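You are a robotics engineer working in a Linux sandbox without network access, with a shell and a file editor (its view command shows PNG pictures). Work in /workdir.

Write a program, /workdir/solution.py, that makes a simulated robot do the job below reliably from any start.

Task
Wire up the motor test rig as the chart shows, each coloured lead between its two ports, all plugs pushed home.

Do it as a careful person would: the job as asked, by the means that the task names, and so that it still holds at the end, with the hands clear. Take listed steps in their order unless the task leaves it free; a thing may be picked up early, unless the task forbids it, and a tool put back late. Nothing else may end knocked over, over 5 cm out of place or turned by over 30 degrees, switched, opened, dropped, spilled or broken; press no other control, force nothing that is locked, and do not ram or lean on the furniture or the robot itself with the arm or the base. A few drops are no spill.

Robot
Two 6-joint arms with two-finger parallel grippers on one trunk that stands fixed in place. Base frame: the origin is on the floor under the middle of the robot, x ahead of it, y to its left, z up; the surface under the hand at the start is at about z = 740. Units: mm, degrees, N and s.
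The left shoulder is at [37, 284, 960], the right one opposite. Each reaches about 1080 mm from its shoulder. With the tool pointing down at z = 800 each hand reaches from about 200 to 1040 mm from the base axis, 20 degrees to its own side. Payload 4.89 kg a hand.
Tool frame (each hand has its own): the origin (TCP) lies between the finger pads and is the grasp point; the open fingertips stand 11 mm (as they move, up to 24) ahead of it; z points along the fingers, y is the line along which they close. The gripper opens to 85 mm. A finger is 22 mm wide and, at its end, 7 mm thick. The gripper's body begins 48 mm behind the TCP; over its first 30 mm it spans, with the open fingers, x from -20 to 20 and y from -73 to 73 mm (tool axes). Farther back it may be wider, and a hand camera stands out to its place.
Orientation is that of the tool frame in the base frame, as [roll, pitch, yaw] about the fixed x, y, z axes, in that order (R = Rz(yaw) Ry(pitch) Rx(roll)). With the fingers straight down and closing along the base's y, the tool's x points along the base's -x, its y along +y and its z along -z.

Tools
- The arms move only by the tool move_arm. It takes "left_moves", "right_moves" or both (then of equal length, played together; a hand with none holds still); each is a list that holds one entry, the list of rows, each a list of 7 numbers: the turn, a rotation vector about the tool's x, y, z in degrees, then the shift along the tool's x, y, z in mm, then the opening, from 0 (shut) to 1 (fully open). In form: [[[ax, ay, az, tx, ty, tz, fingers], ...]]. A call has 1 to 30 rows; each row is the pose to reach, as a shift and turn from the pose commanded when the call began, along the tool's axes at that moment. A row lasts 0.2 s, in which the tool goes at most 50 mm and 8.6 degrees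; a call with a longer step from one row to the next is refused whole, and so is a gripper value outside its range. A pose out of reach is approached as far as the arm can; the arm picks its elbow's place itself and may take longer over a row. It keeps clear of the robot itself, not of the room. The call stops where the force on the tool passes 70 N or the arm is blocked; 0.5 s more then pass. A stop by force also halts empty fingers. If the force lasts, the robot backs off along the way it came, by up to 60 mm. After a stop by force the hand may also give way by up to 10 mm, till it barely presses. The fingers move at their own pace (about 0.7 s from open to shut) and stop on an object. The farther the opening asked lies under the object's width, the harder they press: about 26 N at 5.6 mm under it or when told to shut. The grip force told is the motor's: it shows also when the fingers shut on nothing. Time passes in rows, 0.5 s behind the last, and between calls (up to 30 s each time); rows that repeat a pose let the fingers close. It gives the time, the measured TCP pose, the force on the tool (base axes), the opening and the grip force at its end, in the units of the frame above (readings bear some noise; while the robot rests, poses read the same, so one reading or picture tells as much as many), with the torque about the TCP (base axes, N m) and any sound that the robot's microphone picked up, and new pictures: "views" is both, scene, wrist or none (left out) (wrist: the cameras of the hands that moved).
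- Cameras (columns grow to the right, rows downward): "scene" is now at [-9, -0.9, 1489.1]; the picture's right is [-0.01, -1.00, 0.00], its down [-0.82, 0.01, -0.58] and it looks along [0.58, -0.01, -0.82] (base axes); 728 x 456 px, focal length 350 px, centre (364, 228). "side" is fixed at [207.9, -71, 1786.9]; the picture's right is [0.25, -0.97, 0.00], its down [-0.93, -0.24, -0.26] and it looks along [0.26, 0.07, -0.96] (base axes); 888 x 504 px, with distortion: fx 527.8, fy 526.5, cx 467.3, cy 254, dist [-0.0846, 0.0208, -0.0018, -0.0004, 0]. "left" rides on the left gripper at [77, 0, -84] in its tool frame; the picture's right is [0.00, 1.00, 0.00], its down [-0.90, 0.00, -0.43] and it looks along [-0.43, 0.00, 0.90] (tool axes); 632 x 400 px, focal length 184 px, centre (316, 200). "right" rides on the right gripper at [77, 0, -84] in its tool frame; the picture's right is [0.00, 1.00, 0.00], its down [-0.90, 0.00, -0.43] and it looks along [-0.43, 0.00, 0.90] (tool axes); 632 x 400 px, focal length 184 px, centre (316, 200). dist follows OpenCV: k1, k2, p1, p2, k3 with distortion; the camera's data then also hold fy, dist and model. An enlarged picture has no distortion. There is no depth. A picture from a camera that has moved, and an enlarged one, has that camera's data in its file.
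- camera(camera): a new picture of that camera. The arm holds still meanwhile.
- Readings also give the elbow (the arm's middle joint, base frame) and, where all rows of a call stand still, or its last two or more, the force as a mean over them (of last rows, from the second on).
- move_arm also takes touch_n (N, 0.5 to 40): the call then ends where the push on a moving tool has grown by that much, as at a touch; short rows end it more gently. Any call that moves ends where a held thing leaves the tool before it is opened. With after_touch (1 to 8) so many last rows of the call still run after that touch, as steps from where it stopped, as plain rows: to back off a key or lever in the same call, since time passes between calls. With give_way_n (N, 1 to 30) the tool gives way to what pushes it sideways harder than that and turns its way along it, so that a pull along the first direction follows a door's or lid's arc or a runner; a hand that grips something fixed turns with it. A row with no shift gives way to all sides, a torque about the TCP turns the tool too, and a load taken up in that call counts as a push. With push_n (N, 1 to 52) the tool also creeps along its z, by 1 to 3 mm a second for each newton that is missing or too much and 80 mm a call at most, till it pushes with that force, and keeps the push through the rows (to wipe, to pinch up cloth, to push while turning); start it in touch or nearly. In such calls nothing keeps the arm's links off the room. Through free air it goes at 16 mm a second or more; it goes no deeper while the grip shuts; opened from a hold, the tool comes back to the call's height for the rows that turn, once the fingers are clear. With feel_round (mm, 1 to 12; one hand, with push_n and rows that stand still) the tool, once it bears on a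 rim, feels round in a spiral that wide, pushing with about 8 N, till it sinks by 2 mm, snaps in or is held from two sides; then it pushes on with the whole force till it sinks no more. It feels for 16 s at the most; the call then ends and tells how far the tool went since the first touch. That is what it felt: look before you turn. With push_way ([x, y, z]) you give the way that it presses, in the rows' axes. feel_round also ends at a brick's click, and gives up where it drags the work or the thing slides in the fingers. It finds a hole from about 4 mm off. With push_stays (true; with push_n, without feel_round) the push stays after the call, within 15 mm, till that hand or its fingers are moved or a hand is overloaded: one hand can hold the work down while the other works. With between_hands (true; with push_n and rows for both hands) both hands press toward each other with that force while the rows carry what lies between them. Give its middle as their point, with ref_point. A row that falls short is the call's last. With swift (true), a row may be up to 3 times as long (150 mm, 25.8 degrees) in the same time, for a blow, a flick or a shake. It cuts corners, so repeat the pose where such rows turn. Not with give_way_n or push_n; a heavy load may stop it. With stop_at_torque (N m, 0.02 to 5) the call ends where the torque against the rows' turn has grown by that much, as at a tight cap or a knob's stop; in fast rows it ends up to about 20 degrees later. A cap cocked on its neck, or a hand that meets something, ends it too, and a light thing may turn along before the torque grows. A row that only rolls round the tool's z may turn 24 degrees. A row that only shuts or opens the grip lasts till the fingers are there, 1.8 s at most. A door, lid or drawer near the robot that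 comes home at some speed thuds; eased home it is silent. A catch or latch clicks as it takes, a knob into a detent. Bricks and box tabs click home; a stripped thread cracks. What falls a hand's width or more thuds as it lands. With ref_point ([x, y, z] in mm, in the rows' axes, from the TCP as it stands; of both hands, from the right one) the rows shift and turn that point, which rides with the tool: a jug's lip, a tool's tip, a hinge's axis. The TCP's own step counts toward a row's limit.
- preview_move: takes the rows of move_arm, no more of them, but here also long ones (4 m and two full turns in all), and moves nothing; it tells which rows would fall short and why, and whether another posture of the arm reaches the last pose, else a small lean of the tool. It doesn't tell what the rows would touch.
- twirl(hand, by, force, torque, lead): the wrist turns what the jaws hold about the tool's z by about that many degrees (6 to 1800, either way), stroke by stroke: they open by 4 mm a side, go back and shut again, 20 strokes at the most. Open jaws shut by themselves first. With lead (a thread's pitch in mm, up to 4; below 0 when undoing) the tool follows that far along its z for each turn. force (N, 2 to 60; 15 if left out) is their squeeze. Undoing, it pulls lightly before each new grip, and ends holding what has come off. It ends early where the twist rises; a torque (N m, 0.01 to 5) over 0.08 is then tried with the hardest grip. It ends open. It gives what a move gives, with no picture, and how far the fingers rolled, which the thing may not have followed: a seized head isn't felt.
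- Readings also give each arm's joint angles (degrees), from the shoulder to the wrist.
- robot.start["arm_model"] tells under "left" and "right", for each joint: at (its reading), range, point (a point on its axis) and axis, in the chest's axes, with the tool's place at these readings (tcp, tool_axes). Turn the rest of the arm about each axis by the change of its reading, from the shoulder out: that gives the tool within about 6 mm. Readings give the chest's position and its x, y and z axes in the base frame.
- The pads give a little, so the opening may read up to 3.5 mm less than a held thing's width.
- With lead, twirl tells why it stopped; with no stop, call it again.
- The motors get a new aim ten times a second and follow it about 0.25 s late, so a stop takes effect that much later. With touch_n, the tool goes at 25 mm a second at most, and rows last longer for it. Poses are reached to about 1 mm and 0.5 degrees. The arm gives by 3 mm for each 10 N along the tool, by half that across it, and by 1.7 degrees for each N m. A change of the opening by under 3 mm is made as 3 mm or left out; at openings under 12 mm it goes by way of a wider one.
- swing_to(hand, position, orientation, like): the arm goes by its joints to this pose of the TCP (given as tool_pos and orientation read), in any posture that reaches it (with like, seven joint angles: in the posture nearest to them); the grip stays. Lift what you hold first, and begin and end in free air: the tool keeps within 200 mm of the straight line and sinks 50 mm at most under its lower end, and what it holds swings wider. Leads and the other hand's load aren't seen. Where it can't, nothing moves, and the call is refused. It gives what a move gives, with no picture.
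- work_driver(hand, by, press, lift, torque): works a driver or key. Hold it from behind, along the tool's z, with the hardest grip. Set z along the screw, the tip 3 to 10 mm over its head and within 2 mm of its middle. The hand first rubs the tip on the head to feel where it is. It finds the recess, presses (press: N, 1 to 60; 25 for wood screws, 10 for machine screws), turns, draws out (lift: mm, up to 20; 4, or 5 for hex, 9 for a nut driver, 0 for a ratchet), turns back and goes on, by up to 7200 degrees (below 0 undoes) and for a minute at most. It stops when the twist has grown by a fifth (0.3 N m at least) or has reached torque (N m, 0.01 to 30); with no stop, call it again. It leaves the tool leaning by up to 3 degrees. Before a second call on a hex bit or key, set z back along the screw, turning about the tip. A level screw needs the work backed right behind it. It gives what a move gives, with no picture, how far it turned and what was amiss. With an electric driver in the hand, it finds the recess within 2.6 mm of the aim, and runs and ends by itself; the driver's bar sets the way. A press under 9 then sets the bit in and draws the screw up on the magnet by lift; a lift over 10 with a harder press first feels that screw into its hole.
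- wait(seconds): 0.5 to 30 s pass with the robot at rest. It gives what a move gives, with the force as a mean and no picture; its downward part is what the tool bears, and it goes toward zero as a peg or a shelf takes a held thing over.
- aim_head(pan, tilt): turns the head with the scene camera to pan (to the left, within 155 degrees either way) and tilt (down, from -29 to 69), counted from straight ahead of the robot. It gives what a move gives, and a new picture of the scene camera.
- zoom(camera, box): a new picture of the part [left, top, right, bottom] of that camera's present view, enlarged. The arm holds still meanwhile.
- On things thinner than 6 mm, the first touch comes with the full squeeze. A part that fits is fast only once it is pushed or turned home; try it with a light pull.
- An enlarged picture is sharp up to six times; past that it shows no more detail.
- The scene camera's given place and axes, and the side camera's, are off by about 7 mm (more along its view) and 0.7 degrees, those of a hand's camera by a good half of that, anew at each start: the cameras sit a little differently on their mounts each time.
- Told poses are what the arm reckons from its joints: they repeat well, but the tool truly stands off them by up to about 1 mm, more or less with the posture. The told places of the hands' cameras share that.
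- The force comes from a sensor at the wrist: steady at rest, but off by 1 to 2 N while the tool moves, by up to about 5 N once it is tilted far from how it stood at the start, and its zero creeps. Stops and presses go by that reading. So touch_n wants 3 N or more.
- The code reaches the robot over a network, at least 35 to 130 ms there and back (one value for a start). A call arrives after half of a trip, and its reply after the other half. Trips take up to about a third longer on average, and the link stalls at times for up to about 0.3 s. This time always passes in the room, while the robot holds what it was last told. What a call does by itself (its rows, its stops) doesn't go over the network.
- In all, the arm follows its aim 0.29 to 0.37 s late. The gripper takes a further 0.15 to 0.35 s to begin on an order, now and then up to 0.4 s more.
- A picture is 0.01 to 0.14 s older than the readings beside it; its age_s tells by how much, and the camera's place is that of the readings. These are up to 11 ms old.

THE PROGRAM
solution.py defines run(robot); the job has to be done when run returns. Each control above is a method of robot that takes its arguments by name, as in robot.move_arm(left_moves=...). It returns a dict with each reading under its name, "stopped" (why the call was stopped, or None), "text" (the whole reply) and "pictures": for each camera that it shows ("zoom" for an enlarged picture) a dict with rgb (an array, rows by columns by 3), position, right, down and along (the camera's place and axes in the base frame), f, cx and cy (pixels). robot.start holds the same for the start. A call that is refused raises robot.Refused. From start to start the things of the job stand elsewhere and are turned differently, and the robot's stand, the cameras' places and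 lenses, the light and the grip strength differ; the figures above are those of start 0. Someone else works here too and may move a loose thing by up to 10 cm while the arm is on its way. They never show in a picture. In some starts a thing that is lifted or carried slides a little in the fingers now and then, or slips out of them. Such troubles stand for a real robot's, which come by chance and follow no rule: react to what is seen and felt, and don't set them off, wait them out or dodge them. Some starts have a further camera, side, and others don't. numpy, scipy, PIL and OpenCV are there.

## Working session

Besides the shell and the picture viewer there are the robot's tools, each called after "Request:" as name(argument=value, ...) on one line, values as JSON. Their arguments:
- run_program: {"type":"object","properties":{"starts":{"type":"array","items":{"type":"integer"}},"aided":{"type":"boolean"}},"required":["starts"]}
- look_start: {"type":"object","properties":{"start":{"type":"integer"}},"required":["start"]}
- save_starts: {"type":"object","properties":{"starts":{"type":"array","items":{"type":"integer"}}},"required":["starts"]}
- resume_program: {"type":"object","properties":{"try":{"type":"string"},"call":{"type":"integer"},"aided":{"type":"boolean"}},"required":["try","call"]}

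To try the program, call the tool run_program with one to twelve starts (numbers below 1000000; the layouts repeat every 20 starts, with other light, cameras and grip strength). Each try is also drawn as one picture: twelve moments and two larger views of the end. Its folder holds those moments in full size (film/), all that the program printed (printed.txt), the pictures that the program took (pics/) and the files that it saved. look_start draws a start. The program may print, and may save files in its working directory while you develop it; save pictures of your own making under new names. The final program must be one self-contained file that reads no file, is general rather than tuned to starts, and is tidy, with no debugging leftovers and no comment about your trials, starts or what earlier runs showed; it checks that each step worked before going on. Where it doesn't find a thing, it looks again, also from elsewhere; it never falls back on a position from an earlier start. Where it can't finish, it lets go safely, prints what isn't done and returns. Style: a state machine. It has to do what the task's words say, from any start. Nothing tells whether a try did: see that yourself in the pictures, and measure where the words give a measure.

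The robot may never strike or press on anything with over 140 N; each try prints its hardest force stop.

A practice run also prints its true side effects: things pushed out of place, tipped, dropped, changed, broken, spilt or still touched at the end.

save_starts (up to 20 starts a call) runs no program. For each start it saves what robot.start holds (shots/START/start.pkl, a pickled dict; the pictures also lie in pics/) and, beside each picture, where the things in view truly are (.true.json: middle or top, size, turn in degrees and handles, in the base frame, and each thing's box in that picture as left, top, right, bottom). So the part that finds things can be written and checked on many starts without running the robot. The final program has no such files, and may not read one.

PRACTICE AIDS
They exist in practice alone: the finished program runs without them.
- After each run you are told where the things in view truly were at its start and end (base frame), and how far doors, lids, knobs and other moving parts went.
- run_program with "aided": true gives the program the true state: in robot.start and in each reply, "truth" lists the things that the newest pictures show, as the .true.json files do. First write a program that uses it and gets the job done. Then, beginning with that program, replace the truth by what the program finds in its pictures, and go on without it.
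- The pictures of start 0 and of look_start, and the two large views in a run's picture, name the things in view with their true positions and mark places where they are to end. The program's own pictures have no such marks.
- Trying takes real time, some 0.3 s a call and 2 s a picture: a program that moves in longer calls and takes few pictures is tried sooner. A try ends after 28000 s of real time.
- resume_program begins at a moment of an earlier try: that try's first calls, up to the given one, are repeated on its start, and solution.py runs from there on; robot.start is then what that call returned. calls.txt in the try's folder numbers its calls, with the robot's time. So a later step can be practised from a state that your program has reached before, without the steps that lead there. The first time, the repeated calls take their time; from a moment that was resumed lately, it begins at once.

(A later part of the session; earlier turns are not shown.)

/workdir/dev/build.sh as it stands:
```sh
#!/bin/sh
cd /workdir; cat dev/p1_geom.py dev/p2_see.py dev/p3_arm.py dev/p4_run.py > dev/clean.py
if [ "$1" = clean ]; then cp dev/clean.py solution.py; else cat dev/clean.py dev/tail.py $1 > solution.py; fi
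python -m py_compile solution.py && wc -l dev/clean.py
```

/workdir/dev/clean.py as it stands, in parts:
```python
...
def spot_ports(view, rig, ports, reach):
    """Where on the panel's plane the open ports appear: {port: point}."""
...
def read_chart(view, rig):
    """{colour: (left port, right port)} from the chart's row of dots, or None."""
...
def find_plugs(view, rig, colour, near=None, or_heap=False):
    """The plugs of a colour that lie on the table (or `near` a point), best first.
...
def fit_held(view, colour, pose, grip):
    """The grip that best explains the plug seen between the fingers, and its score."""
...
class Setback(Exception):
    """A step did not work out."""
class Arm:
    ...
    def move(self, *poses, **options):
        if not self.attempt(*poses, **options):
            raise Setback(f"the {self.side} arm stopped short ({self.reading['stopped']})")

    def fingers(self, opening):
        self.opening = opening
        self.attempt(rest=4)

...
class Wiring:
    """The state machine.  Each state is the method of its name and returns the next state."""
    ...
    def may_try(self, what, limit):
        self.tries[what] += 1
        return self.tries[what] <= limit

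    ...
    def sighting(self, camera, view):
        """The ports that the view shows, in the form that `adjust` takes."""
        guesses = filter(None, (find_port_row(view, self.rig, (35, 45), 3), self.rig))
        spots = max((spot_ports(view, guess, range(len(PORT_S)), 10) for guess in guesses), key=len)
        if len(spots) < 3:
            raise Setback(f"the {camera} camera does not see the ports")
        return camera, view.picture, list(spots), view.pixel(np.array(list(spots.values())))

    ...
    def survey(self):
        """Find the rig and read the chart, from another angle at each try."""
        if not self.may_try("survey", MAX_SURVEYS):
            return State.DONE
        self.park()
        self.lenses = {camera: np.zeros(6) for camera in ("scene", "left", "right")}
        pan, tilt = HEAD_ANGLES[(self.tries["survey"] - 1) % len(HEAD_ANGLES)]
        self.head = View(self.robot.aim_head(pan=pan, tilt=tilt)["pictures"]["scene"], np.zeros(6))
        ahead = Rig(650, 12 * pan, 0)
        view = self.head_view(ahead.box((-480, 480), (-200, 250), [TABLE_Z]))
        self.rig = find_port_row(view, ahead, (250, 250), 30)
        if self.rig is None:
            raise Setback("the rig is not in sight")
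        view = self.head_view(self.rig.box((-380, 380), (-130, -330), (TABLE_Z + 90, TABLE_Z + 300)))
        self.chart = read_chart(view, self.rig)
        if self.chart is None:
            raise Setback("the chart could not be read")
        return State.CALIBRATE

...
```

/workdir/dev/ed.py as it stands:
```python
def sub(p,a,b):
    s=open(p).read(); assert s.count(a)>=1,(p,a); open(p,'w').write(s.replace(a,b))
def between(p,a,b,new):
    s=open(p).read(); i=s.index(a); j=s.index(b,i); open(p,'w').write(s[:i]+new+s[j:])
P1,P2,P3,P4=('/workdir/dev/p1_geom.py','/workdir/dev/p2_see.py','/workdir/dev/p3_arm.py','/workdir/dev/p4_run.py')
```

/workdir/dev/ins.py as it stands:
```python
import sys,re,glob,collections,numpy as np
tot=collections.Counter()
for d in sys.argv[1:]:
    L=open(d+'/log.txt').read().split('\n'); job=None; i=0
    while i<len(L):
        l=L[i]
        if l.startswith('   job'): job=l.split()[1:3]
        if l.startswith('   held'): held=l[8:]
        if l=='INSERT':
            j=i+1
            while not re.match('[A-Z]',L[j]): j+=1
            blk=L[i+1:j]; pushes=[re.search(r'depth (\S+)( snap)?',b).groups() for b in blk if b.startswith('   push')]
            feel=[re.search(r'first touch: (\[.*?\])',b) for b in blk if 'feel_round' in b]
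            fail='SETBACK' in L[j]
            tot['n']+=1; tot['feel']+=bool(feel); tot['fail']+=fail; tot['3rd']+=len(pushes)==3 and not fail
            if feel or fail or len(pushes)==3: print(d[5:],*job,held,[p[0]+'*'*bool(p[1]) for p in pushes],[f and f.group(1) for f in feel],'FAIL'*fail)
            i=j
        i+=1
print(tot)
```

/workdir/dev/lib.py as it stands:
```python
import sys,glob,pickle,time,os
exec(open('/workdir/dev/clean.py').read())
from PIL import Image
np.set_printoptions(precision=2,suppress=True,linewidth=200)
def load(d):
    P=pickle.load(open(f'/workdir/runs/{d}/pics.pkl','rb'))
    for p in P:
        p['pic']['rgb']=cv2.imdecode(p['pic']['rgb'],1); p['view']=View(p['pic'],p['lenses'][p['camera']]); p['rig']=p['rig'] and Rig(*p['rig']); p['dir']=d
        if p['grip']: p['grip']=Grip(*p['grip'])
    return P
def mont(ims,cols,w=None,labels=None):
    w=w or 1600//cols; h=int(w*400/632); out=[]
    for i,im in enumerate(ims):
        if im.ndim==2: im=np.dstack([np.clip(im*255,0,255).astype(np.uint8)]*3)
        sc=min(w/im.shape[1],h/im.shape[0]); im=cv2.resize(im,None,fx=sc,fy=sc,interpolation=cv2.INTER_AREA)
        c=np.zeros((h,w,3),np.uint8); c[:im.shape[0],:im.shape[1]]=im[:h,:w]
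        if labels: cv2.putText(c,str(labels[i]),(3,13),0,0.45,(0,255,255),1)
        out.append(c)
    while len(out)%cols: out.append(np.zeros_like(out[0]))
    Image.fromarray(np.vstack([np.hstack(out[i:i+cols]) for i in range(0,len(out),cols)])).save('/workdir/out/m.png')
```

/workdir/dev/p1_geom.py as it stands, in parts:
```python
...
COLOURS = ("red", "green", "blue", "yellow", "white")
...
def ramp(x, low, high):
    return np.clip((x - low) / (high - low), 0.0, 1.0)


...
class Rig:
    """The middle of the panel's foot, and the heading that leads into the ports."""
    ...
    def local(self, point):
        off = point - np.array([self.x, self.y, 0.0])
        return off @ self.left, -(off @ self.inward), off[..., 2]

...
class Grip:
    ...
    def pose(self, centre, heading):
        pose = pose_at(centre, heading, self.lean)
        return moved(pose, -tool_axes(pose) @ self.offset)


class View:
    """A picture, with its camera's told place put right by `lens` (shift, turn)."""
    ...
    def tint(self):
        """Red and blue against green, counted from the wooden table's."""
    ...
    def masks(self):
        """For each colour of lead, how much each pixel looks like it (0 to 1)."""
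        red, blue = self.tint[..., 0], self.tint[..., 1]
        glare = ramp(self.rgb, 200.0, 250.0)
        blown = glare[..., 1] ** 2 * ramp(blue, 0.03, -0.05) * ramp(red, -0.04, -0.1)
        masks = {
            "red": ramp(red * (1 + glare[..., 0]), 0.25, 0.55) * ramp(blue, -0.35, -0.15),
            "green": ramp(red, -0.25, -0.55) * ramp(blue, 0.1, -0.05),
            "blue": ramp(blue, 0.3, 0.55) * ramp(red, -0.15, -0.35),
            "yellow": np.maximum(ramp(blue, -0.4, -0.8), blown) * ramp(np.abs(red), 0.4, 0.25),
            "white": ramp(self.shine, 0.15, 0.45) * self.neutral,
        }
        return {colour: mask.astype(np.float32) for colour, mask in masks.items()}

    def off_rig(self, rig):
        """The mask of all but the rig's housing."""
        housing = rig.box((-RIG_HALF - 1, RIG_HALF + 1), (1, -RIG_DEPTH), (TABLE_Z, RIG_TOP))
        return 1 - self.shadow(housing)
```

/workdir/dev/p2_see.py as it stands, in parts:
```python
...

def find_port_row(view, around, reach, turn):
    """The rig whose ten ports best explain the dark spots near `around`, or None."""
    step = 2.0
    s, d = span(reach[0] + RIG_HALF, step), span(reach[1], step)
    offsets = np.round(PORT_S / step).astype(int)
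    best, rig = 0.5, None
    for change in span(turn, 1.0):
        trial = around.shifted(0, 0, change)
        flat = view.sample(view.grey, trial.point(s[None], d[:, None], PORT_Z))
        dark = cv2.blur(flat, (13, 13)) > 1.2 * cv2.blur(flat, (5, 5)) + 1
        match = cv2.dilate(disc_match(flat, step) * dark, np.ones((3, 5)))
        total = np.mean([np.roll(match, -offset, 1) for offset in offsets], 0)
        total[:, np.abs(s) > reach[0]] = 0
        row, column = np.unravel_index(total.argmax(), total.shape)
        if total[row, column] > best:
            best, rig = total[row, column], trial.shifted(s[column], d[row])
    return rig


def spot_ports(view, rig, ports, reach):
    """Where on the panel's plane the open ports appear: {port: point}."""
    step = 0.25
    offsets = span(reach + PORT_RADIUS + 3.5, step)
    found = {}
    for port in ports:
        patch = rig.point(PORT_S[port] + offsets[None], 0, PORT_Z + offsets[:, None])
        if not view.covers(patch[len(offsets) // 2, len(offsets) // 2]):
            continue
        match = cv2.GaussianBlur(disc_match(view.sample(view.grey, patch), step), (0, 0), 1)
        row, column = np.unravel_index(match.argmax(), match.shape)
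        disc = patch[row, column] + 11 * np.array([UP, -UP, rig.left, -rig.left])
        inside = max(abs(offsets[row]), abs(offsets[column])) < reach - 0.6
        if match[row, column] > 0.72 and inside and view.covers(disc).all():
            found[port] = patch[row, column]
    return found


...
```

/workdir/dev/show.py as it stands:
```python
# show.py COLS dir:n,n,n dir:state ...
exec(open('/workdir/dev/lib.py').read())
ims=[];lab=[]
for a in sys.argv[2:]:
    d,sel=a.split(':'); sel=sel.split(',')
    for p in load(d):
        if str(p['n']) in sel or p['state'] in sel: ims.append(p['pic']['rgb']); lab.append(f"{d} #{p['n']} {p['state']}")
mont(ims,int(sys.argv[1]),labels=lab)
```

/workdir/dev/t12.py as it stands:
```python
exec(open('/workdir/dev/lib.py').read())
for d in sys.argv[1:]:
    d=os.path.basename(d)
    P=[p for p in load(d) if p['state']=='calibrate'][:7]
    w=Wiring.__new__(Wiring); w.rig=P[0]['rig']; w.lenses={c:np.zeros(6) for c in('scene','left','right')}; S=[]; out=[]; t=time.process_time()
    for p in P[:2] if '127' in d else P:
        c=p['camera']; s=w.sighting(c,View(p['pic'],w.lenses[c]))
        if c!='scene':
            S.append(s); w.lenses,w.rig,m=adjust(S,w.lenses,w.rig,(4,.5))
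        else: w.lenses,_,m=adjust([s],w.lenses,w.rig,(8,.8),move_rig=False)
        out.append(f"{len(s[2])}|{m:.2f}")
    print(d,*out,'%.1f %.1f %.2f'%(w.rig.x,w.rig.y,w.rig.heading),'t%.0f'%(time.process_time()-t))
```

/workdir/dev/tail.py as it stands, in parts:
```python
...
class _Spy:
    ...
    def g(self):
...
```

```bash
cd /workdir && cat > dev/t14.py <<'E'
exec(open('/workdir/dev/lib.py').read())
def ymask(v,a,b):
    red,blue=v.tint[...,0],v.tint[...,1]; glare=ramp(v.rgb,200.,250.)
    blown=glare[...,1]**2*ramp(blue,0.03,-0.05)*ramp(red,-0.04,-0.1)
    return (np.maximum(ramp(blue,a,b),blown)*ramp(np.abs(red),0.4,0.25)).astype(np.float32)
opts=[(-.4,-.8),(-.3,-.65),(-.25,-.55)]; R={o:[] for o in opts}; C={o:[] for o in opts}; H={o:[] for o in opts}
for d in sys.argv[1:]:
    P=load(os.path.basename(d)); L=[p for p in P if p['state']=='look']
    for o in opts:
        for p in L[:2]:
            v=p['view']; v.masks['yellow']=ymask(v,*o); F=find_plugs(v,p['rig'],'yellow'); R[o]+=[f.score for f in F[:2]]+[0]*(2-len(F[:2]))
        for p in P:
            if p['state']=='grasp' and p['colour'] in('white','blue'):
                m=ymask(p['view'],*o)*p['view'].off_rig(p['rig']); C[o].append(np.mean((m>0.1)))
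            if p['state']=='inspect' and p['colour']=='yellow':
                p['view'].masks['yellow']=ymask(p['view'],*o); g,s=fit_held(p['view'],'yellow',p['pose'],p['grip']); H[o].append((g.lean,s))
for o in opts: print(o,'score',np.percentile(R[o],[0,5,25,50]),'clutter',np.percentile(C[o],[50,90,100])*100,'held',np.percentile(np.array(H[o])[:,1],[0,50]),'dlean',np.abs(np.array(H[o])[:,0]-np.array(H[opts[0]])[:,0]).max())
E
python dev/t14.py runs/018_start12[0-689] runs/018_start13* runs/015_start1[46789] runs/014_*
```

```text
(-0.4, -0.8) score [0.   0.67 0.81 0.85] clutter [0. 0. 0.] held [0.79 0.92] dlean 0.0
(-0.3, -0.65) score [0.68 0.72 0.82 0.87] clutter [0. 0. 0.] held [0.8  0.91] dlean 1.0
(-0.25, -0.55) score [0.   0.65 0.74 0.8 ] clutter [0.   0.   0.01] held [0.79 0.9 ] dlean 1.0
```

```bash
cd /workdir && sed -i 's/ramp(blue, -0.4, -0.8)/ramp(blue, -0.35, -0.7)/' dev/p1_geom.py && sh dev/build.sh
```

```text
1227 dev/clean.py
```

Request:
run_program(starts=[127,132,133,134,135,136,137,138,139,146,155,159])

```text
start 127: the program ran to its end; ended at 429 s after 262 calls; force stops 0; side effects: none; picture: runs/020_start127/film.png
truly, at the start (base frame, mm): yellow test lead middle [520.0, -80.0, 743.0]; yellow plug middle [614.0, -40.0, 747.0], turned -81.0 degrees; yellow plug middle [622.0, -89.0, 747.0], turned -81.0 degrees; red test lead middle [546.0, 338.0, 743.0]; red plug middle [649.0, 332.0, 747.0], turned -107.0 degrees; red plug middle [634.0, 284.0, 747.0], turned -107.0 degrees; green test lead middle [571.0, -192.0, 743.0]; green plug middle [673.0, -188.0, 747.0], turned -102.0 degrees; green plug middle [663.0, -237.0, 747.0], turned -102.0 degrees; blue test lead middle [544.0, 189.0, 743.0];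 blue plug middle [646.0, 199.0, 747.0], turned -99.0 degrees; blue plug middle [638.0, 150.0, 747.0], turned -99.0 degrees; white test lead middle [544.0, 29.0, 743.0]; white plug middle [637.0, 71.0, 747.0], turned -80.0 degrees; white plug middle [646.0, 22.0, 747.0], turned -80.0 degrees
truly, at the end (base frame, mm): yellow test lead middle [598.0, 165.0, 761.0]; yellow plug middle [684.0, 231.0, 782.0], turned -81.0 degrees; yellow plug middle [698.0, 142.0, 782.0], turned -81.0 degrees; red test lead middle [611.0, 106.0, 762.0]; red plug middle [690.0, 191.0, 782.0], turned -81.0 degrees; red plug middle [712.0, 53.0, 782.0], turned -81.0 degrees; green test lead middle [626.0, 15.0, 761.0]; green plug middle [704.0, 103.0, 782.0], turned -81.0 degrees; green plug middle [726.0, -36.0, 782.0], turned -81.0 degrees; blue test lead middle [640.0, -72.0, 762.0]; blue plug middle [718.0, 14.0, 782.0], turned -81.0 degrees; blue plug middle [740.0, -124.0, 782.0], turned -81.0 degrees; white test lead middle [647.0, -139.0, 760.0]; white plug middle [732.0, -75.0, 782.0], turned -81.0 degrees; white plug middle [746.0, -164.0, 782.0], turned -81.0 degrees
All five leads are wired and pushed home.

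start 132: the program ran to its end; ended at 433 s after 262 calls; force stops 0; side effects: none; picture: runs/020_start132/film.png
truly, at the start (base frame, mm): yellow test lead middle [546.0, -110.0, 743.0]; yellow plug middle [643.0, -69.0, 747.0], turned -77.0 degrees; yellow plug middle [645.0, -115.0, 747.0], turned -79.0 degrees; red test lead middle [548.0, 243.0, 743.0]; red plug middle [618.0, 318.0, 747.0], turned -57.0 degrees; red plug middle [645.0, 276.0, 747.0], turned -57.0 degrees; green test lead middle [526.0, -203.0, 743.0]; green plug middle [620.0, -174.0, 747.0], turned -87.0 degrees; green plug middle [629.0, -217.0, 747.0], turned -86.0 degrees; blue test lead middle [525.0, 152.0, 743.0]; blue plug middle [626.0, 136.0, 747.0], turned -113.0 degrees; blue plug middle [607.0, 90.0, 747.0], turned -113.0 degrees; white test lead middle [539.0, 18.0, 743.0]; white plug middle [638.0, 41.0, 747.0], turned -91.0 degrees; white plug middle [637.0, -9.0, 747.0], turned -91.0 degrees
truly, at the end (base frame, mm): yellow test lead middle [642.0, 194.0, 761.0]; yellow plug middle [740.0, 240.0, 782.0], turned -93.0 degrees; yellow plug middle [735.0, 151.0, 782.0], turned -93.0 degrees; red test lead middle [642.0, 134.0, 762.0]; red plug middle [738.0, 200.0, 782.0], turned -93.0 degrees; red plug middle [729.0, 61.0, 782.0], turned -94.0 degrees; green test lead middle [637.0, 43.0, 761.0]; green plug middle [732.0, 110.0, 782.0], turned -93.0 degrees; green plug middle [724.0, -29.0, 782.0], turned -94.0 degrees; blue test lead middle [632.0, -47.0, 761.0]; blue plug middle [727.0, 21.0, 782.0], turned -93.0 degrees; blue plug middle [719.0, -119.0, 782.0], turned -93.0 degrees; white test lead middle [625.0, -116.0, 760.0]; white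 plug middle [722.0, -69.0, 782.0], turned -94.0 degrees; white plug middle [716.0, -159.0, 782.0], turned -93.0 degrees
All five leads are wired and pushed home.

start 133: the program ran to its end; ended at 445 s after 261 calls; force stops 0; side effects: none; picture: runs/020_start133/film.png
truly, at the start (base frame, mm): yellow test lead middle [368.0, -165.0, 743.0]; yellow plug middle [471.0, -156.0, 747.0], turned -99.0 degrees; yellow plug middle [462.0, -206.0, 747.0], turned -99.0 degrees; red test lead middle [348.0, 179.0, 743.0]; red plug middle [448.0, 200.0, 747.0], turned -92.0 degrees; red plug middle [447.0, 150.0, 747.0], turned -92.0 degrees; green test lead middle [471.0, -388.0, 743.0]; green plug middle [537.0, -310.0, 747.0], turned -54.0 degrees; green plug middle [566.0, -351.0, 747.0], turned -54.0 degrees; blue test lead middle [380.0, 6.0, 743.0]; blue plug middle [475.0, 43.0, 747.0], turned -83.0 degrees; blue plug middle [481.0, -6.0, 747.0], turned -83.0 degrees; white test lead middle [385.0, -97.0, 743.0]; white plug middle [479.0, -57.0, 747.0], turned -81.0 degrees; white plug middle [486.0, -106.0, 747.0], turned -81.0 degrees; motor test rig middle [631.0, -56.0, 830.0], turned -81.0 degrees
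truly, at the end (base frame, mm): yellow test lead middle [448.0, 66.0, 761.0]; yellow plug middle [534.0, 131.0, 782.0], turned -81.0 degrees; yellow plug middle [548.0, 42.0, 782.0], turned -81.0 degrees; red test lead middle [461.0, 6.0, 762.0]; red plug middle [540.0, 91.0, 782.0], turned -81.0 degrees; red plug middle [562.0, -47.0, 782.0], turned -81.0 degrees; green test lead middle [477.0, -85.0, 761.0]; green plug middle [554.0, 3.0, 782.0], turned -81.0 degrees; green plug middle [576.0, -136.0, 782.0], turned -81.0 degrees; blue test lead middle [490.0, -172.0, 762.0]; blue plug middle [568.0, -86.0, 782.0], turned -81.0 degrees; blue plug middle [590.0, -225.0, 782.0], turned -81.0 degrees; white test lead middle [496.0, -237.0, 762.0]; white plug middle [582.0, -175.0, 782.0], turned -81.0 degrees; white plug middle [596.0, -264.0, 782.0], turned -81.0 degrees
All five leads are wired and pushed home.

start 134: the program ran to its end; ended at 468 s after 279 calls; force stops 0; side effects: none; picture: runs/020_start134/film.png
truly, at the start (base frame, mm): yellow test lead middle [532.0, -67.0, 743.0]; yellow plug middle [632.0, -75.0, 747.0], turned -109.0 degrees; yellow plug middle [625.0, -111.0, 747.0], turned -103.0 degrees; red test lead middle [481.0, 235.0, 743.0]; red plug middle [564.0, 295.0, 747.0], turned -69.0 degrees; red plug middle [583.0, 249.0, 747.0], turned -69.0 degrees; green test lead middle [468.0, -198.0, 743.0]; green plug middle [565.0, -163.0, 747.0], turned -84.0 degrees; green plug middle [569.0, -213.0, 747.0], turned -84.0 degrees; blue test lead middle [525.0, 79.0, 743.0]; blue plug middle [610.0, 137.0, 747.0], turned -70.0 degrees; blue plug middle [627.0, 90.0, 747.0], turned -70.0 degrees; white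 test lead middle [520.0, 4.0, 743.0]; white plug middle [619.0, 28.0, 747.0], turned -89.0 degrees; white plug middle [619.0, -6.0, 747.0], turned -82.0 degrees
truly, at the end (base frame, mm): yellow test lead middle [597.0, 173.0, 761.0]; yellow plug middle [693.0, 220.0, 782.0], turned -92.0 degrees; yellow plug middle [691.0, 131.0, 782.0], turned -92.0 degrees; red test lead middle [599.0, 110.0, 762.0]; red plug middle [692.0, 180.0, 782.0], turned -92.0 degrees; red plug middle [688.0, 41.0, 782.0], turned -92.0 degrees; green test lead middle [597.0, 18.0, 761.0]; green plug middle [690.0, 90.0, 782.0], turned -92.0 degrees; green plug middle [685.0, -49.0, 782.0], turned -92.0 degrees; blue test lead middle [594.0, -69.0, 761.0]; blue plug middle [687.0, 1.0, 782.0], turned -92.0 degrees; blue plug middle [682.0, -139.0, 782.0], turned -92.0 degrees; white test lead middle [589.0, -140.0, 760.0]; white plug middle [684.0, -89.0, 782.0], turned -92.0 degrees; white plug middle [681.0, -179.0, 782.0], turned -92.0 degrees
All five leads are wired and pushed home.

start 135: the program ran to its end; ended at 483 s after 281 calls; force stops 0; side effects: none; picture: runs/020_start135/film.png
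truly, at the start (base frame, mm): yellow test lead middle [402.0, -84.0, 746.0]; yellow plug middle [490.0, -48.0, 748.0], turned 119.0 degrees; yellow plug middle [500.0, -97.0, 747.0], turned 78.0 degrees; red test lead middle [381.0, 279.0, 743.0]; red plug middle [483.0, 289.0, 747.0], turned -98.0 degrees; red plug middle [476.0, 240.0, 747.0], turned -98.0 degrees; green test lead middle [443.0, -184.0, 743.0]; green plug middle [544.0, -194.0, 747.0], turned -108.0 degrees; green plug middle [527.0, -240.0, 747.0], turned -111.0 degrees; blue test lead middle [412.0, 118.0, 744.0]; blue plug middle [512.0, 169.0, 747.0], turned -72.0 degrees; blue plug middle [504.0, 108.0, 747.0], turned -74.0 degrees; white test lead middle [445.0, 55.0, 744.0]; white plug middle [541.0, 39.0, 747.0], turned -116.0 degrees; white plug middle [533.0, 1.0, 747.0], turned -110.0 degrees; motor test rig middle [681.0, 44.0, 830.0], turned -81.0 degrees
truly, at the end (base frame, mm): yellow test lead middle [501.0, 169.0, 771.0]; yellow plug middle [584.0, 231.0, 782.0], turned -55.0 degrees; yellow plug middle [598.0, 142.0, 782.0], turned 99.0 degrees; red test lead middle [511.0, 106.0, 762.0]; red plug middle [590.0, 191.0, 782.0], turned -81.0 degrees; red plug middle [612.0, 53.0, 782.0], turned -81.0 degrees; green test lead middle [526.0, 16.0, 761.0]; green plug middle [604.0, 103.0, 782.0], turned -81.0 degrees; green plug middle [626.0, -36.0, 782.0], turned -81.0 degrees; blue test lead middle [554.0, -66.0, 775.0]; blue plug middle [618.0, 14.0, 782.0], turned 99.0 degrees; blue plug middle [640.0, -125.0, 782.0], turned -81.0 degrees; white test lead middle [542.0, -127.0, 772.0]; white plug middle [632.0, -75.0, 782.0], turned -81.0 degrees; white plug middle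 [646.0, -164.0, 782.0], turned -81.0 degrees
All five leads are wired and pushed home.

start 136: the program ran to its end; ended at 482 s after 280 calls; force stops 0; side effects: none; picture: runs/020_start136/film.png
truly, at the start (base frame, mm): yellow test lead middle [466.0, -81.0, 743.0]; yellow plug middle [564.0, -50.0, 747.0], turned -87.0 degrees; yellow plug middle [567.0, -100.0, 747.0], turned -87.0 degrees; red test lead middle [449.0, 306.0, 743.0]; red plug middle [552.0, 307.0, 747.0], turned -103.0 degrees; red plug middle [540.0, 258.0, 747.0], turned -103.0 degrees; green test lead middle [411.0, -155.0, 743.0]; green plug middle [513.0, -148.0, 747.0], turned -100.0 degrees; green plug middle [504.0, -197.0, 747.0], turned -100.0 degrees; blue test lead middle [430.0, 119.0, 743.0]; blue plug middle [517.0, 173.0, 747.0], turned -72.0 degrees; blue plug middle [532.0, 125.0, 747.0], turned -72.0 degrees; white test lead middle [454.0, 16.0, 743.0]; white plug middle [547.0, 60.0, 747.0], turned -79.0 degrees; white plug middle [556.0, 11.0, 747.0], turned -79.0 degrees; motor test rig middle [700.0, 34.0, 830.0], turned -86.0 degrees
truly, at the end (base frame, mm): yellow test lead middle [529.0, 172.0, 761.0]; yellow plug middle [620.0, 229.0, 782.0], turned -86.0 degrees; yellow plug middle [626.0, 140.0, 782.0], turned -86.0 degrees; red test lead middle [536.0, 111.0, 762.0]; red plug middle [623.0, 189.0, 782.0], turned -86.0 degrees; red plug middle [632.0, 50.0, 782.0], turned -86.0 degrees; green test lead middle [544.0, 20.0, 761.0]; green plug middle [629.0, 99.0, 782.0], turned -86.0 degrees; green plug middle [638.0, -40.0, 782.0], turned -86.0 degrees; blue test lead middle [549.0, -70.0, 761.0]; blue plug middle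 [635.0, 10.0, 782.0], turned -86.0 degrees; blue plug middle [644.0, -130.0, 782.0], turned -86.0 degrees; white test lead middle [551.0, -137.0, 760.0]; white plug middle [641.0, -80.0, 782.0], turned -86.0 degrees; white plug middle [647.0, -170.0, 782.0], turned -86.0 degrees
All five leads are wired and pushed home.

start 137: the program ran to its end; ended at 418 s after 261 calls; force stops 0; side effects: none; picture: runs/020_start137/film.png
truly, at the start (base frame, mm): yellow test lead middle [452.0, -140.0, 743.0]; yellow plug middle [524.0, -67.0, 747.0], turned -58.0 degrees; yellow plug middle [550.0, -109.0, 747.0], turned -58.0 degrees; red test lead middle [426.0, 252.0, 743.0]; red plug middle [516.0, 301.0, 747.0], turned -75.0 degrees; red plug middle [529.0, 253.0, 747.0], turned -75.0 degrees; green test lead middle [505.0, -218.0, 743.0]; green plug middle [607.0, -220.0, 747.0], turned -105.0 degrees; green plug middle [594.0, -268.0, 747.0], turned -105.0 degrees; blue test lead middle [434.0, 125.0, 743.0]; blue plug middle [522.0, 177.0, 747.0], turned -74.0 degrees; blue plug middle [536.0, 128.0, 747.0], turned -74.0 degrees; white test lead middle [420.0, -1.0, 743.0]; white plug middle [510.0, 49.0, 747.0], turned -75.0 degrees; white plug middle [523.0, 0.0, 747.0], turned -75.0 degrees; motor test rig middle [670.0, 67.0, 830.0], turned -85.0 degrees
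truly, at the end (base frame, mm): yellow test lead middle [496.0, 201.0, 761.0]; yellow plug middle [586.0, 261.0, 782.0], turned -85.0 degrees; yellow plug middle [594.0, 171.0, 782.0], turned -85.0 degrees; red test lead middle [505.0, 141.0, 762.0]; red plug middle [590.0, 221.0, 782.0], turned -85.0 degrees; red plug middle [602.0, 81.0, 782.0], turned -85.0 degrees; green test lead middle [515.0, 48.0, 761.0]; green plug middle [598.0, 131.0, 782.0], turned -85.0 degrees; green plug middle [610.0, -8.0, 782.0], turned -85.0 degrees; blue test lead middle [521.0, -39.0, 762.0]; blue plug middle [605.0, 41.0, 782.0], turned -85.0 degrees; blue plug middle [618.0, -98.0, 782.0], turned -85.0 degrees; white test lead middle [523.0, -104.0, 762.0]; white plug middle [613.0, -48.0, 782.0], turned -85.0 degrees; white plug middle [621.0, -138.0, 782.0], turned -85.0 degrees
All five leads are wired and pushed home.

start 138: the program ran to its end; ended at 447 s after 266 calls; force stops 0; side effects: none; picture: runs/020_start138/film.png
truly, at the start (base frame, mm): yellow test lead middle [453.0, -132.0, 743.0]; yellow plug middle [546.0, -90.0, 747.0], turned -80.0 degrees; yellow plug middle [555.0, -139.0, 747.0], turned -80.0 degrees; red test lead middle [352.0, 117.0, 743.0]; red plug middle [429.0, 185.0, 747.0], turned -62.0 degrees; red plug middle [452.0, 141.0, 747.0], turned -62.0 degrees; green test lead middle [530.0, -282.0, 743.0]; green plug middle [632.0, -275.0, 747.0], turned -100.0 degrees; green plug middle [623.0, -324.0, 747.0], turned -100.0 degrees; blue test lead middle [444.0, 64.0, 743.0]; blue plug middle [536.0, 107.0, 747.0], turned -78.0 degrees; blue plug middle [548.0, 59.0, 747.0], turned -79.0 degrees; white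 test lead middle [410.0, -6.0, 743.0]; white plug middle [512.0, 9.0, 747.0], turned -94.0 degrees; white plug middle [505.0, -40.0, 747.0], turned -98.0 degrees; motor test rig middle [681.0, -6.0, 830.0], turned -81.0 degrees
truly, at the end (base frame, mm): yellow test lead middle [498.0, 116.0, 761.0]; yellow plug middle [584.0, 181.0, 782.0], turned -81.0 degrees; yellow plug middle [598.0, 92.0, 782.0], turned -81.0 degrees; red test lead middle [511.0, 55.0, 762.0]; red plug middle [590.0, 141.0, 782.0], turned -81.0 degrees; red plug middle [612.0, 3.0, 782.0], turned -81.0 degrees; green test lead middle [527.0, -35.0, 761.0]; green plug middle [604.0, 53.0, 782.0], turned -81.0 degrees; green plug middle [626.0, -86.0, 782.0], turned -81.0 degrees; blue test lead middle [540.0, -122.0, 761.0]; blue plug middle [618.0, -36.0, 782.0], turned -81.0 degrees; blue plug middle [640.0, -174.0, 782.0], turned -81.0 degrees; white test lead middle [546.0, -188.0, 762.0]; white plug middle [632.0, -125.0, 782.0], turned -81.0 degrees; white plug middle [646.0, -214.0, 782.0], turned -81.0 degrees
CALIBRATE: the left camera does not see the ports
All five leads are wired and pushed home.

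start 139: the program ran to its end; ended at 425 s after 263 calls; force stops 0; side effects: none; picture: runs/020_start139/film.png
truly, at the start (base frame, mm): yellow test lead middle [447.0, -76.0, 743.0]; yellow plug middle [547.0, -53.0, 747.0], turned -91.0 degrees; yellow plug middle [546.0, -103.0, 747.0], turned -91.0 degrees; red test lead middle [440.0, 239.0, 744.0]; red plug middle [512.0, 313.0, 747.0], turned -58.0 degrees; red plug middle [539.0, 268.0, 747.0], turned -58.0 degrees; green test lead middle [543.0, -217.0, 743.0]; green plug middle [645.0, -226.0, 747.0], turned -110.0 degrees; green plug middle [628.0, -273.0, 747.0], turned -110.0 degrees; blue test lead middle [446.0, 195.0, 744.0]; blue plug middle [546.0, 177.0, 747.0], turned -111.0 degrees; blue plug middle [534.0, 148.0, 747.0], turned -105.0 degrees; white test lead middle [419.0, 14.0, 743.0]; white plug middle [519.0, 38.0, 747.0], turned -91.0 degrees; white plug middle [518.0, -12.0, 747.0], turned -91.0 degrees; motor test rig middle [685.0, 65.0, 830.0], turned -86.0 degrees
truly, at the end (base frame, mm): yellow test lead middle [511.0, 203.0, 768.0]; yellow plug middle [604.0, 259.0, 782.0], turned -86.0 degrees; yellow plug middle [611.0, 169.0, 782.0], turned -86.0 degrees; red test lead middle [531.0, 143.0, 771.0]; red plug middle [607.0, 219.0, 782.0], turned 95.0 degrees; red plug middle [618.0, 80.0, 782.0], turned 94.0 degrees; green test lead middle [530.0, 46.0, 761.0]; green plug middle [614.0, 129.0, 782.0], turned -86.0 degrees; green plug middle [624.0, -10.0, 782.0], turned -86.0 degrees; blue test lead middle [536.0, -40.0, 761.0]; blue plug middle [621.0, 40.0, 782.0], turned -86.0 degrees; blue plug middle [631.0, -100.0, 782.0], turned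 -86.0 degrees; white test lead middle [538.0, -110.0, 760.0]; white plug middle [627.0, -50.0, 782.0], turned -86.0 degrees; white plug middle [634.0, -140.0, 782.0], turned -86.0 degrees
All five leads are wired and pushed home.

start 146: the program ran to its end; ended at 421 s after 262 calls; force stops 0; side effects: none; picture: runs/020_start146/film.png
truly, at the start (base frame, mm): yellow test lead middle [385.0, -170.0, 743.0]; yellow plug middle [483.0, -138.0, 747.0], turned -86.0 degrees; yellow plug middle [486.0, -188.0, 747.0], turned -86.0 degrees; red test lead middle [382.0, 52.0, 745.0]; red plug middle [444.0, 133.0, 747.0], turned -50.0 degrees; red plug middle [472.0, 100.0, 747.0], turned -49.0 degrees; green test lead middle [417.0, -358.0, 743.0]; green plug middle [483.0, -279.0, 747.0], turned -54.0 degrees; green plug middle [512.0, -320.0, 747.0], turned -54.0 degrees; blue test lead middle [344.0, 27.0, 744.0]; blue plug middle [444.0, 52.0, 747.0], turned -88.0 degrees; blue plug middle [441.0, -13.0, 747.0], turned -101.0 degrees; white test lead middle [394.0, -61.0, 743.0]; white plug middle [494.0, -39.0, 747.0], turned -92.0 degrees; white plug middle [492.0, -89.0, 747.0], turned -92.0 degrees; motor test rig middle [634.0, -40.0, 830.0], turned -84.0 degrees
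truly, at the end (base frame, mm): yellow test lead middle [457.0, 91.0, 762.0]; yellow plug middle [546.0, 151.0, 782.0], turned -84.0 degrees; yellow plug middle [556.0, 62.0, 782.0], turned -84.0 degrees; red test lead middle [467.0, 30.0, 761.0]; red plug middle [550.0, 111.0, 782.0], turned -84.0 degrees; red plug middle [565.0, -28.0, 782.0], turned -84.0 degrees; green test lead middle [478.0, -61.0, 760.0]; green plug middle [560.0, 22.0, 782.0], turned -84.0 degrees; green plug middle [575.0, -117.0, 782.0], turned -84.0 degrees; blue test lead middle [488.0, -151.0, 761.0]; blue plug middle [570.0, -68.0, 782.0], turned -84.0 degrees; blue plug middle [585.0, -207.0, 782.0], turned -84.0 degrees; white test lead middle [490.0, -215.0, 761.0]; white plug middle [580.0, -157.0, 782.0], turned -84.0 degrees; white plug middle [589.0, -246.0, 782.0], turned -84.0 degrees
All five leads are wired and pushed home.

start 155: the program ran to its end; ended at 487 s after 280 calls; force stops 0; side effects: none; picture: runs/020_start155/film.png
truly, at the start (base frame, mm): yellow test lead middle [402.0, -84.0, 746.0]; yellow plug middle [490.0, -48.0, 748.0], turned 119.0 degrees; yellow plug middle [500.0, -97.0, 747.0], turned 78.0 degrees; red test lead middle [381.0, 279.0, 743.0]; red plug middle [483.0, 289.0, 747.0], turned -98.0 degrees; red plug middle [476.0, 240.0, 747.0], turned -98.0 degrees; green test lead middle [443.0, -184.0, 743.0]; green plug middle [544.0, -194.0, 747.0], turned -108.0 degrees; green plug middle [527.0, -240.0, 747.0], turned -111.0 degrees; blue test lead middle [412.0, 118.0, 744.0]; blue plug middle [512.0, 169.0, 747.0], turned -72.0 degrees; blue plug middle [504.0, 108.0, 747.0], turned -74.0 degrees; white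 test lead middle [445.0, 55.0, 744.0]; white plug middle [541.0, 39.0, 747.0], turned -116.0 degrees; white plug middle [533.0, 1.0, 747.0], turned -110.0 degrees; motor test rig middle [681.0, 44.0, 830.0], turned -81.0 degrees
truly, at the end (base frame, mm): yellow test lead middle [504.0, 171.0, 766.0]; yellow plug middle [584.0, 231.0, 782.0], turned 99.0 degrees; yellow plug middle [598.0, 142.0, 782.0], turned 99.0 degrees; red test lead middle [511.0, 106.0, 762.0]; red plug middle [590.0, 191.0, 782.0], turned -81.0 degrees; red plug middle [612.0, 53.0, 782.0], turned -81.0 degrees; green test lead middle [526.0, 16.0, 761.0]; green plug middle [604.0, 103.0, 782.0], turned -81.0 degrees; green plug middle [626.0, -36.0, 782.0], turned -81.0 degrees; blue test lead middle [541.0, -74.0, 761.0]; blue plug middle [618.0, 14.0, 782.0], turned -81.0 degrees; blue plug middle [640.0, -125.0, 782.0], turned -81.0 degrees; white test lead middle [547.0, -138.0, 760.0]; white plug middle [632.0, -75.0, 782.0], turned -81.0 degrees; white plug middle [646.0, -164.0, 782.0], turned -81.0 degrees
All five leads are wired and pushed home.

start 159: the program ran to its end; ended at 438 s after 263 calls; force stops 0; side effects: none; picture: runs/020_start159/film.png
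truly, at the start (base frame, mm): yellow test lead middle [447.0, -76.0, 743.0]; yellow plug middle [547.0, -53.0, 747.0], turned -91.0 degrees; yellow plug middle [546.0, -103.0, 747.0], turned -91.0 degrees; red test lead middle [440.0, 239.0, 744.0]; red plug middle [512.0, 313.0, 747.0], turned -58.0 degrees; red plug middle [539.0, 268.0, 747.0], turned -58.0 degrees; green test lead middle [543.0, -217.0, 743.0]; green plug middle [645.0, -226.0, 747.0], turned -110.0 degrees; green plug middle [628.0, -273.0, 747.0], turned -110.0 degrees; blue test lead middle [446.0, 195.0, 744.0]; blue plug middle [546.0, 177.0, 747.0], turned -111.0 degrees; blue plug middle [534.0, 148.0, 747.0], turned -105.0 degrees; white test lead middle [419.0, 14.0, 743.0]; white plug middle [519.0, 38.0, 747.0], turned -91.0 degrees; white plug middle [518.0, -12.0, 747.0], turned -91.0 degrees; motor test rig middle [685.0, 65.0, 830.0], turned -86.0 degrees
truly, at the end (base frame, mm): yellow test lead middle [513.0, 200.0, 762.0]; yellow plug middle [604.0, 259.0, 782.0], turned -86.0 degrees; yellow plug middle [611.0, 169.0, 782.0], turned -86.0 degrees; red test lead middle [522.0, 140.0, 766.0]; red plug middle [617.0, 80.0, 782.0], turned 94.0 degrees; red plug middle [607.0, 219.0, 782.0], turned 94.0 degrees; green test lead middle [530.0, 47.0, 761.0]; green plug middle [614.0, 129.0, 782.0], turned -86.0 degrees; green plug middle [624.0, -10.0, 782.0], turned -86.0 degrees; blue test lead middle [536.0, -40.0, 761.0]; blue plug middle [620.0, 40.0, 782.0], turned -86.0 degrees; blue plug middle [631.0, -100.0, 782.0], turned -86.0 degrees; white test lead middle [538.0, -109.0, 760.0]; white plug middle [627.0, -50.0, 782.0], turned -86.0 degrees; white plug middle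 [634.0, -140.0, 782.0], turned -86.0 degrees
All five leads are wired and pushed home.
```

```bash
cd /workdir; python dev/ins.py runs/020_*; head -22 runs/020_start138/log.txt | cut -c1-120; python dev/show.py 3 020_start138:4,7,9,11
```

```text
020_start135 white 7 [-4.2  0.3 23.4] 13.5 score 0.68 ['7.6', '14.4', '22.2*'] [] 
Counter({'n': 120, '3rd': 1, 'feel': 0, 'fail': 0})
SURVEY
  #1 t=2.6 l n=9  [ 380.   349.6 1179.5] F [0.2, -1.1, -0.5] w 85.1 0.2  
  #2 t=4.5 r n=6  [ 379.4 -350.  1180.1] F [0.5, 0.5, -0.3] w 85.1 0.0  
  #4 zoom scene
  #5 zoom scene
CALIBRATE
  #6 t=10.2 l n=14  [ 20.   58.5 897.6] F [-1.1, 1.8, -0.4] w 85.1 0.1  
  #7 zoom left
SETBACK the left camera does not see the ports
RECOVER
SURVEY
  #8 t=13.9 l n=14  [ 397.5  196.5 1178.4] F [-0.6, -0.9, -0.5] w 85.1 0.0  
  #10 zoom scene
  #11 zoom scene
CALIBRATE
  #12 t=19.3 l n=14  [  0.   60.2 897.4] F [-1.5, 2.0, -0.5] w 85.1 0.1  
  #13 zoom left
  #14 t=22.0 l n=9  [ 80.6  58.5 898.5] F [-1.2, 0.1, -0.1] w 85.1 0.1  
  #15 zoom left
  #16 t=24.4 l n=7  [ 39.9  57.7 920.5] F [-1.9, 0.4, -1.0] w 85.1 0.1  
  #17 zoom left
  #18 t=27.9 l n=13  [ 397.2  186.2 1180.7] F [-0.5, -0.6, -0.4] w 85.1 0.0  
```

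View /workdir/out/m.png

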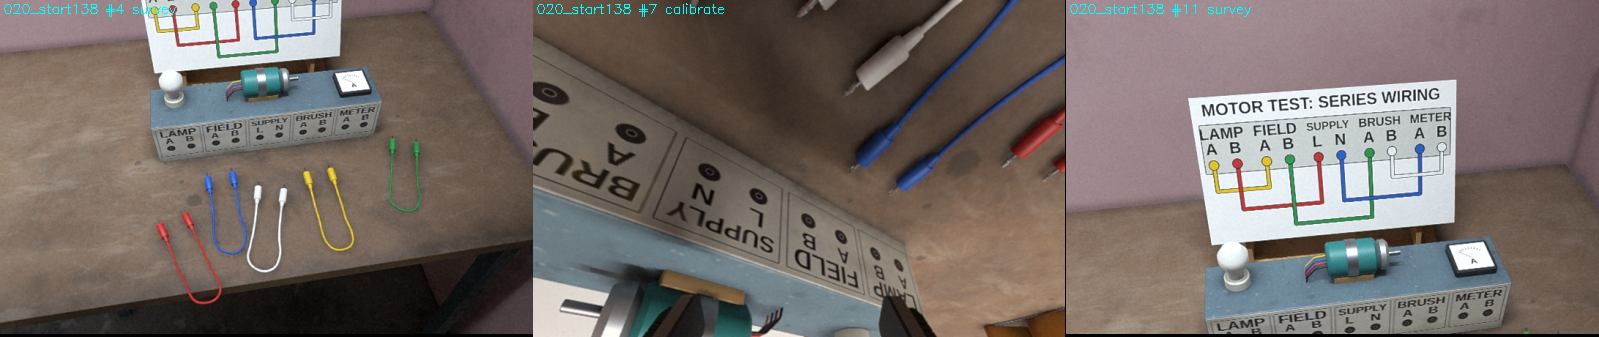

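```bash
cd /workdir && python - <<'E'
exec(open('dev/ed.py').read())
sub(P2,'def find_port_row(view, around, reach, turn):','def find_port_row(view, around, reach, turn, least):')
sub(P2,'    best, rig = 0.5, None\n','    best, rig = least, None\n')
sub(P4,'find_port_row(view, ahead, (250, 250), 30)','find_port_row(view, ahead, (250, 250), 30, least=0.5)')
sub(P4,'find_port_row(view, self.rig, (35, 45), 3)','find_port_row(view, self.rig, (35, 45), 3, least=0.25)')
E
sh dev/build.sh; sed -i "s/for p in P\[:2\] if '127' in d else P:/for p in P[:2] if '018_start127' in d else P[:1] if '138' in d else P:/" dev/t12.py; python dev/t12.py runs/020_* runs/018_start127; python - <<'E'
exec(open('/workdir/dev/lib.py').read())
src=open('/workdir/dev/p2_see.py').read()
exec(src[src.index('def find_port_row'):src.index('def spot_ports')].replace('return rig','return best'))
S=[];C=[]
for d in sorted(glob.glob('/workdir/runs/0[12][08]_*')):
    if not os.path.exists(d+'/pics.pkl') or '010_' in d: continue
    P=load(os.path.basename(d)); p=P[0]
    S.append(find_port_row(p['view'],Rig(650,0,0),(250,250),30,0))
    p=[p for p in P if p['state']=='calibrate'][0]; C.append(find_port_row(p['view'],p['rig'],(35,45),3,0))
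print(np.sort(S)); print(np.sort(C))
E
```

```text
1227 dev/clean.py
020_start127 8|0.06 10|0.08 9|0.10 8|0.09 7|0.24 9|0.26 10|0.10 727.0 36.5 8.84 t1
020_start132 7|0.07 10|0.08 9|0.08 10|0.08 7|0.09 9|0.09 10|0.11 739.5 40.5 -3.22 t1
020_start133 8|0.11 10|0.09 9|0.10 10|0.09 8|0.18 9|0.17 10|0.11 575.4 -64.6 9.08 t1
020_start134 8|0.07 10|0.07 9|0.15 10|0.13 8|0.16 9|0.18 10|0.08 698.6 20.4 -1.48 t1
020_start135 8|0.11 10|0.11 9|0.10 10|0.10 8|0.17 9|0.21 10|0.10 626.9 35.6 8.77 t1
020_start136 8|0.05 10|0.10 9|0.11 10|0.10 8|0.28 9|0.28 10|0.10 645.7 31.5 3.54 t1
020_start137 8|0.05 10|0.09 9|0.08 10|0.07 8|0.15 9|0.15 10|0.10 615.7 62.8 4.87 t1
020_start138 7|0.07 629.1 -15.2 8.63 t0
020_start139 8|0.07 10|0.11 9|0.17 10|0.16 8|0.27 9|0.25 10|0.15 631.2 61.5 4.04 t1
020_start146 8|0.08 10|0.10 9|0.11 10|0.10 7|0.21 9|0.20 10|0.11 579.9 -46.9 6.01 t1
020_start155 8|0.07 10|0.10 9|0.12 10|0.11 8|0.13 9|0.13 10|0.06 626.6 35.3 8.96 t1
020_start159 7|0.07 10|0.07 9|0.08 10|0.08 8|0.25 9|0.26 10|0.12 631.7 60.5 3.67 t1
018_start127 8|0.06 10|0.12 727.6 36.5 9.07 t0
[0.79 0.8  0.83 0.83 0.87 0.87 0.87 0.87 0.87 0.88 0.88 0.88 0.88 0.89 0.89 0.89 0.89 0.9  0.91 0.92 0.93 0.93 0.93 0.94]
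[0.49 0.51 0.51 0.52 0.53 0.54 0.54 0.54 0.54 0.54 0.55 0.55 0.55 0.56 0.56 0.56 0.56 0.56 0.56 0.57 0.57 0.57 0.58 0.59]
```

```bash
cd /workdir && cat > dev/t15.py <<'E'
exec(open('/workdir/dev/lib.py').read())
rng=np.random.default_rng(0)
CH={'red':(1,4),'green':(3,6),'blue':(5,8),'yellow':(0,2),'white':(7,9)}
V={'none':(1,1,1,0,0),'bright':(1.25,1.25,1.25,0,0),'dark':(.65,.65,.65,0,0),'warm':(1.06,1,.94,0,0),'cold':(.94,1,1.06,0,0),'green':(.95,1,.95,0,0),'mag':(1.05,1,1.05,0,0),'blur':(1,1,1,1.2,0),'noise':(1,1,1,0,5)}
def alt(p,k):
    r,g,b,bl,n=V[k]; im=p['pic']['rgb'].astype(np.float32)*np.float32([r,g,b])
    if bl: im=cv2.GaussianBlur(im,(0,0),bl)
    im=np.clip(im+rng.normal(0,n,im.shape),0,255).astype(np.uint8)
    return View(dict(p['pic'],rgb=im),p['lenses'][p['camera']])
bad={k:[] for k in V}; sc={k:{c:[] for c in COLOURS} for k in V}; al={k:[] for k in V}
for d in sys.argv[1:]:
    d=os.path.basename(d); P=load(d); p=P[1]; L=[q for q in P if q['state']=='look']; A=[q for q in P if q['state']=='align']
    for k in V:
        ch=read_chart(alt(p,k),p['rig'])
        if ch!=CH: bad[k].append(d[9:]+'WRONG'*(ch is not None))
        if L:
            v=alt(L[0],k)
            for c in COLOURS:
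                F=find_plugs(v,L[0]['rig'],c); sc[k][c].append(F[1].score if len(F)>1 else 0)
        al[k]+=[bool(spot_ports(alt(a,k),a['rig'],[a['port']],6)) for a in A]
for k in V: print(k,'chart fails',bad[k],*[f"{c[0]}:{min(sc[k][c]):.2f}({np.sum(np.array(sc[k][c])==0)})" for c in COLOURS],'align miss',len(al[k])-sum(al[k]))
E
time python dev/t15.py runs/020_* runs/018_*
```

```text
none chart fails [] r:0.90(0) g:0.89(0) b:0.85(0) y:0.65(0) w:0.72(0) align miss 0
bright chart fails [] r:0.91(0) g:0.89(0) b:0.79(0) y:0.69(0) w:0.72(0) align miss 0
dark chart fails ['126'] r:0.85(0) g:0.89(0) b:0.84(0) y:0.66(0) w:0.73(0) align miss 0
warm chart fails [] r:0.89(0) g:0.89(0) b:0.85(0) y:0.64(0) w:0.66(0) align miss 0
cold chart fails [] r:0.88(0) g:0.89(0) b:0.85(0) y:0.64(0) w:0.72(0) align miss 0
green chart fails [] r:0.89(0) g:0.89(0) b:0.85(0) y:0.64(0) w:0.72(0) align miss 0
mag chart fails [] r:0.92(0) g:0.89(0) b:0.85(0) y:0.64(0) w:0.72(0) align miss 0
blur chart fails [] r:0.83(0) g:0.84(0) b:0.68(0) y:0.69(0) w:0.00(2) align miss 0
noise chart fails [] r:0.89(0) g:0.89(0) b:0.84(0) y:0.66(0) w:0.73(0) align miss 0
real	3m20.883s
user	3m22.852s
sys	0m3.494s
```

```bash
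cd /workdir; cat > dev/x_drop.py <<'E'
_bear = Wiring.bear; _rng = []
def _b(self, *poses, **o):
    if not _rng: _rng.append(np.random.default_rng(int(self.rig.x * 1000)))
    r = _rng[0]
    if self._state in ("carry", "inspect") and r.random() < (0.25 if self.job.fly else 0.07) and self.may_try("drop", 4):
        k = r.integers(len(poses)); a = poses[k - 1] if k else self.arm.pose
        self.arm.move(*poses[:k], a + (poses[k] - a) * r.random(), speed=o.get("speed", 100))
        self.arm.fingers(30); self.arm.fingers(0)
        raise Setback("forced drop %s at %s" % (self.job.colour, np.round(self.rig.local(self.arm.pose[:3]))))
    return _bear(self, *poses, **o)
Wiring.bear = _b
E
sh dev/build.sh dev/x_drop.py
```

```text
1227 dev/clean.py
```

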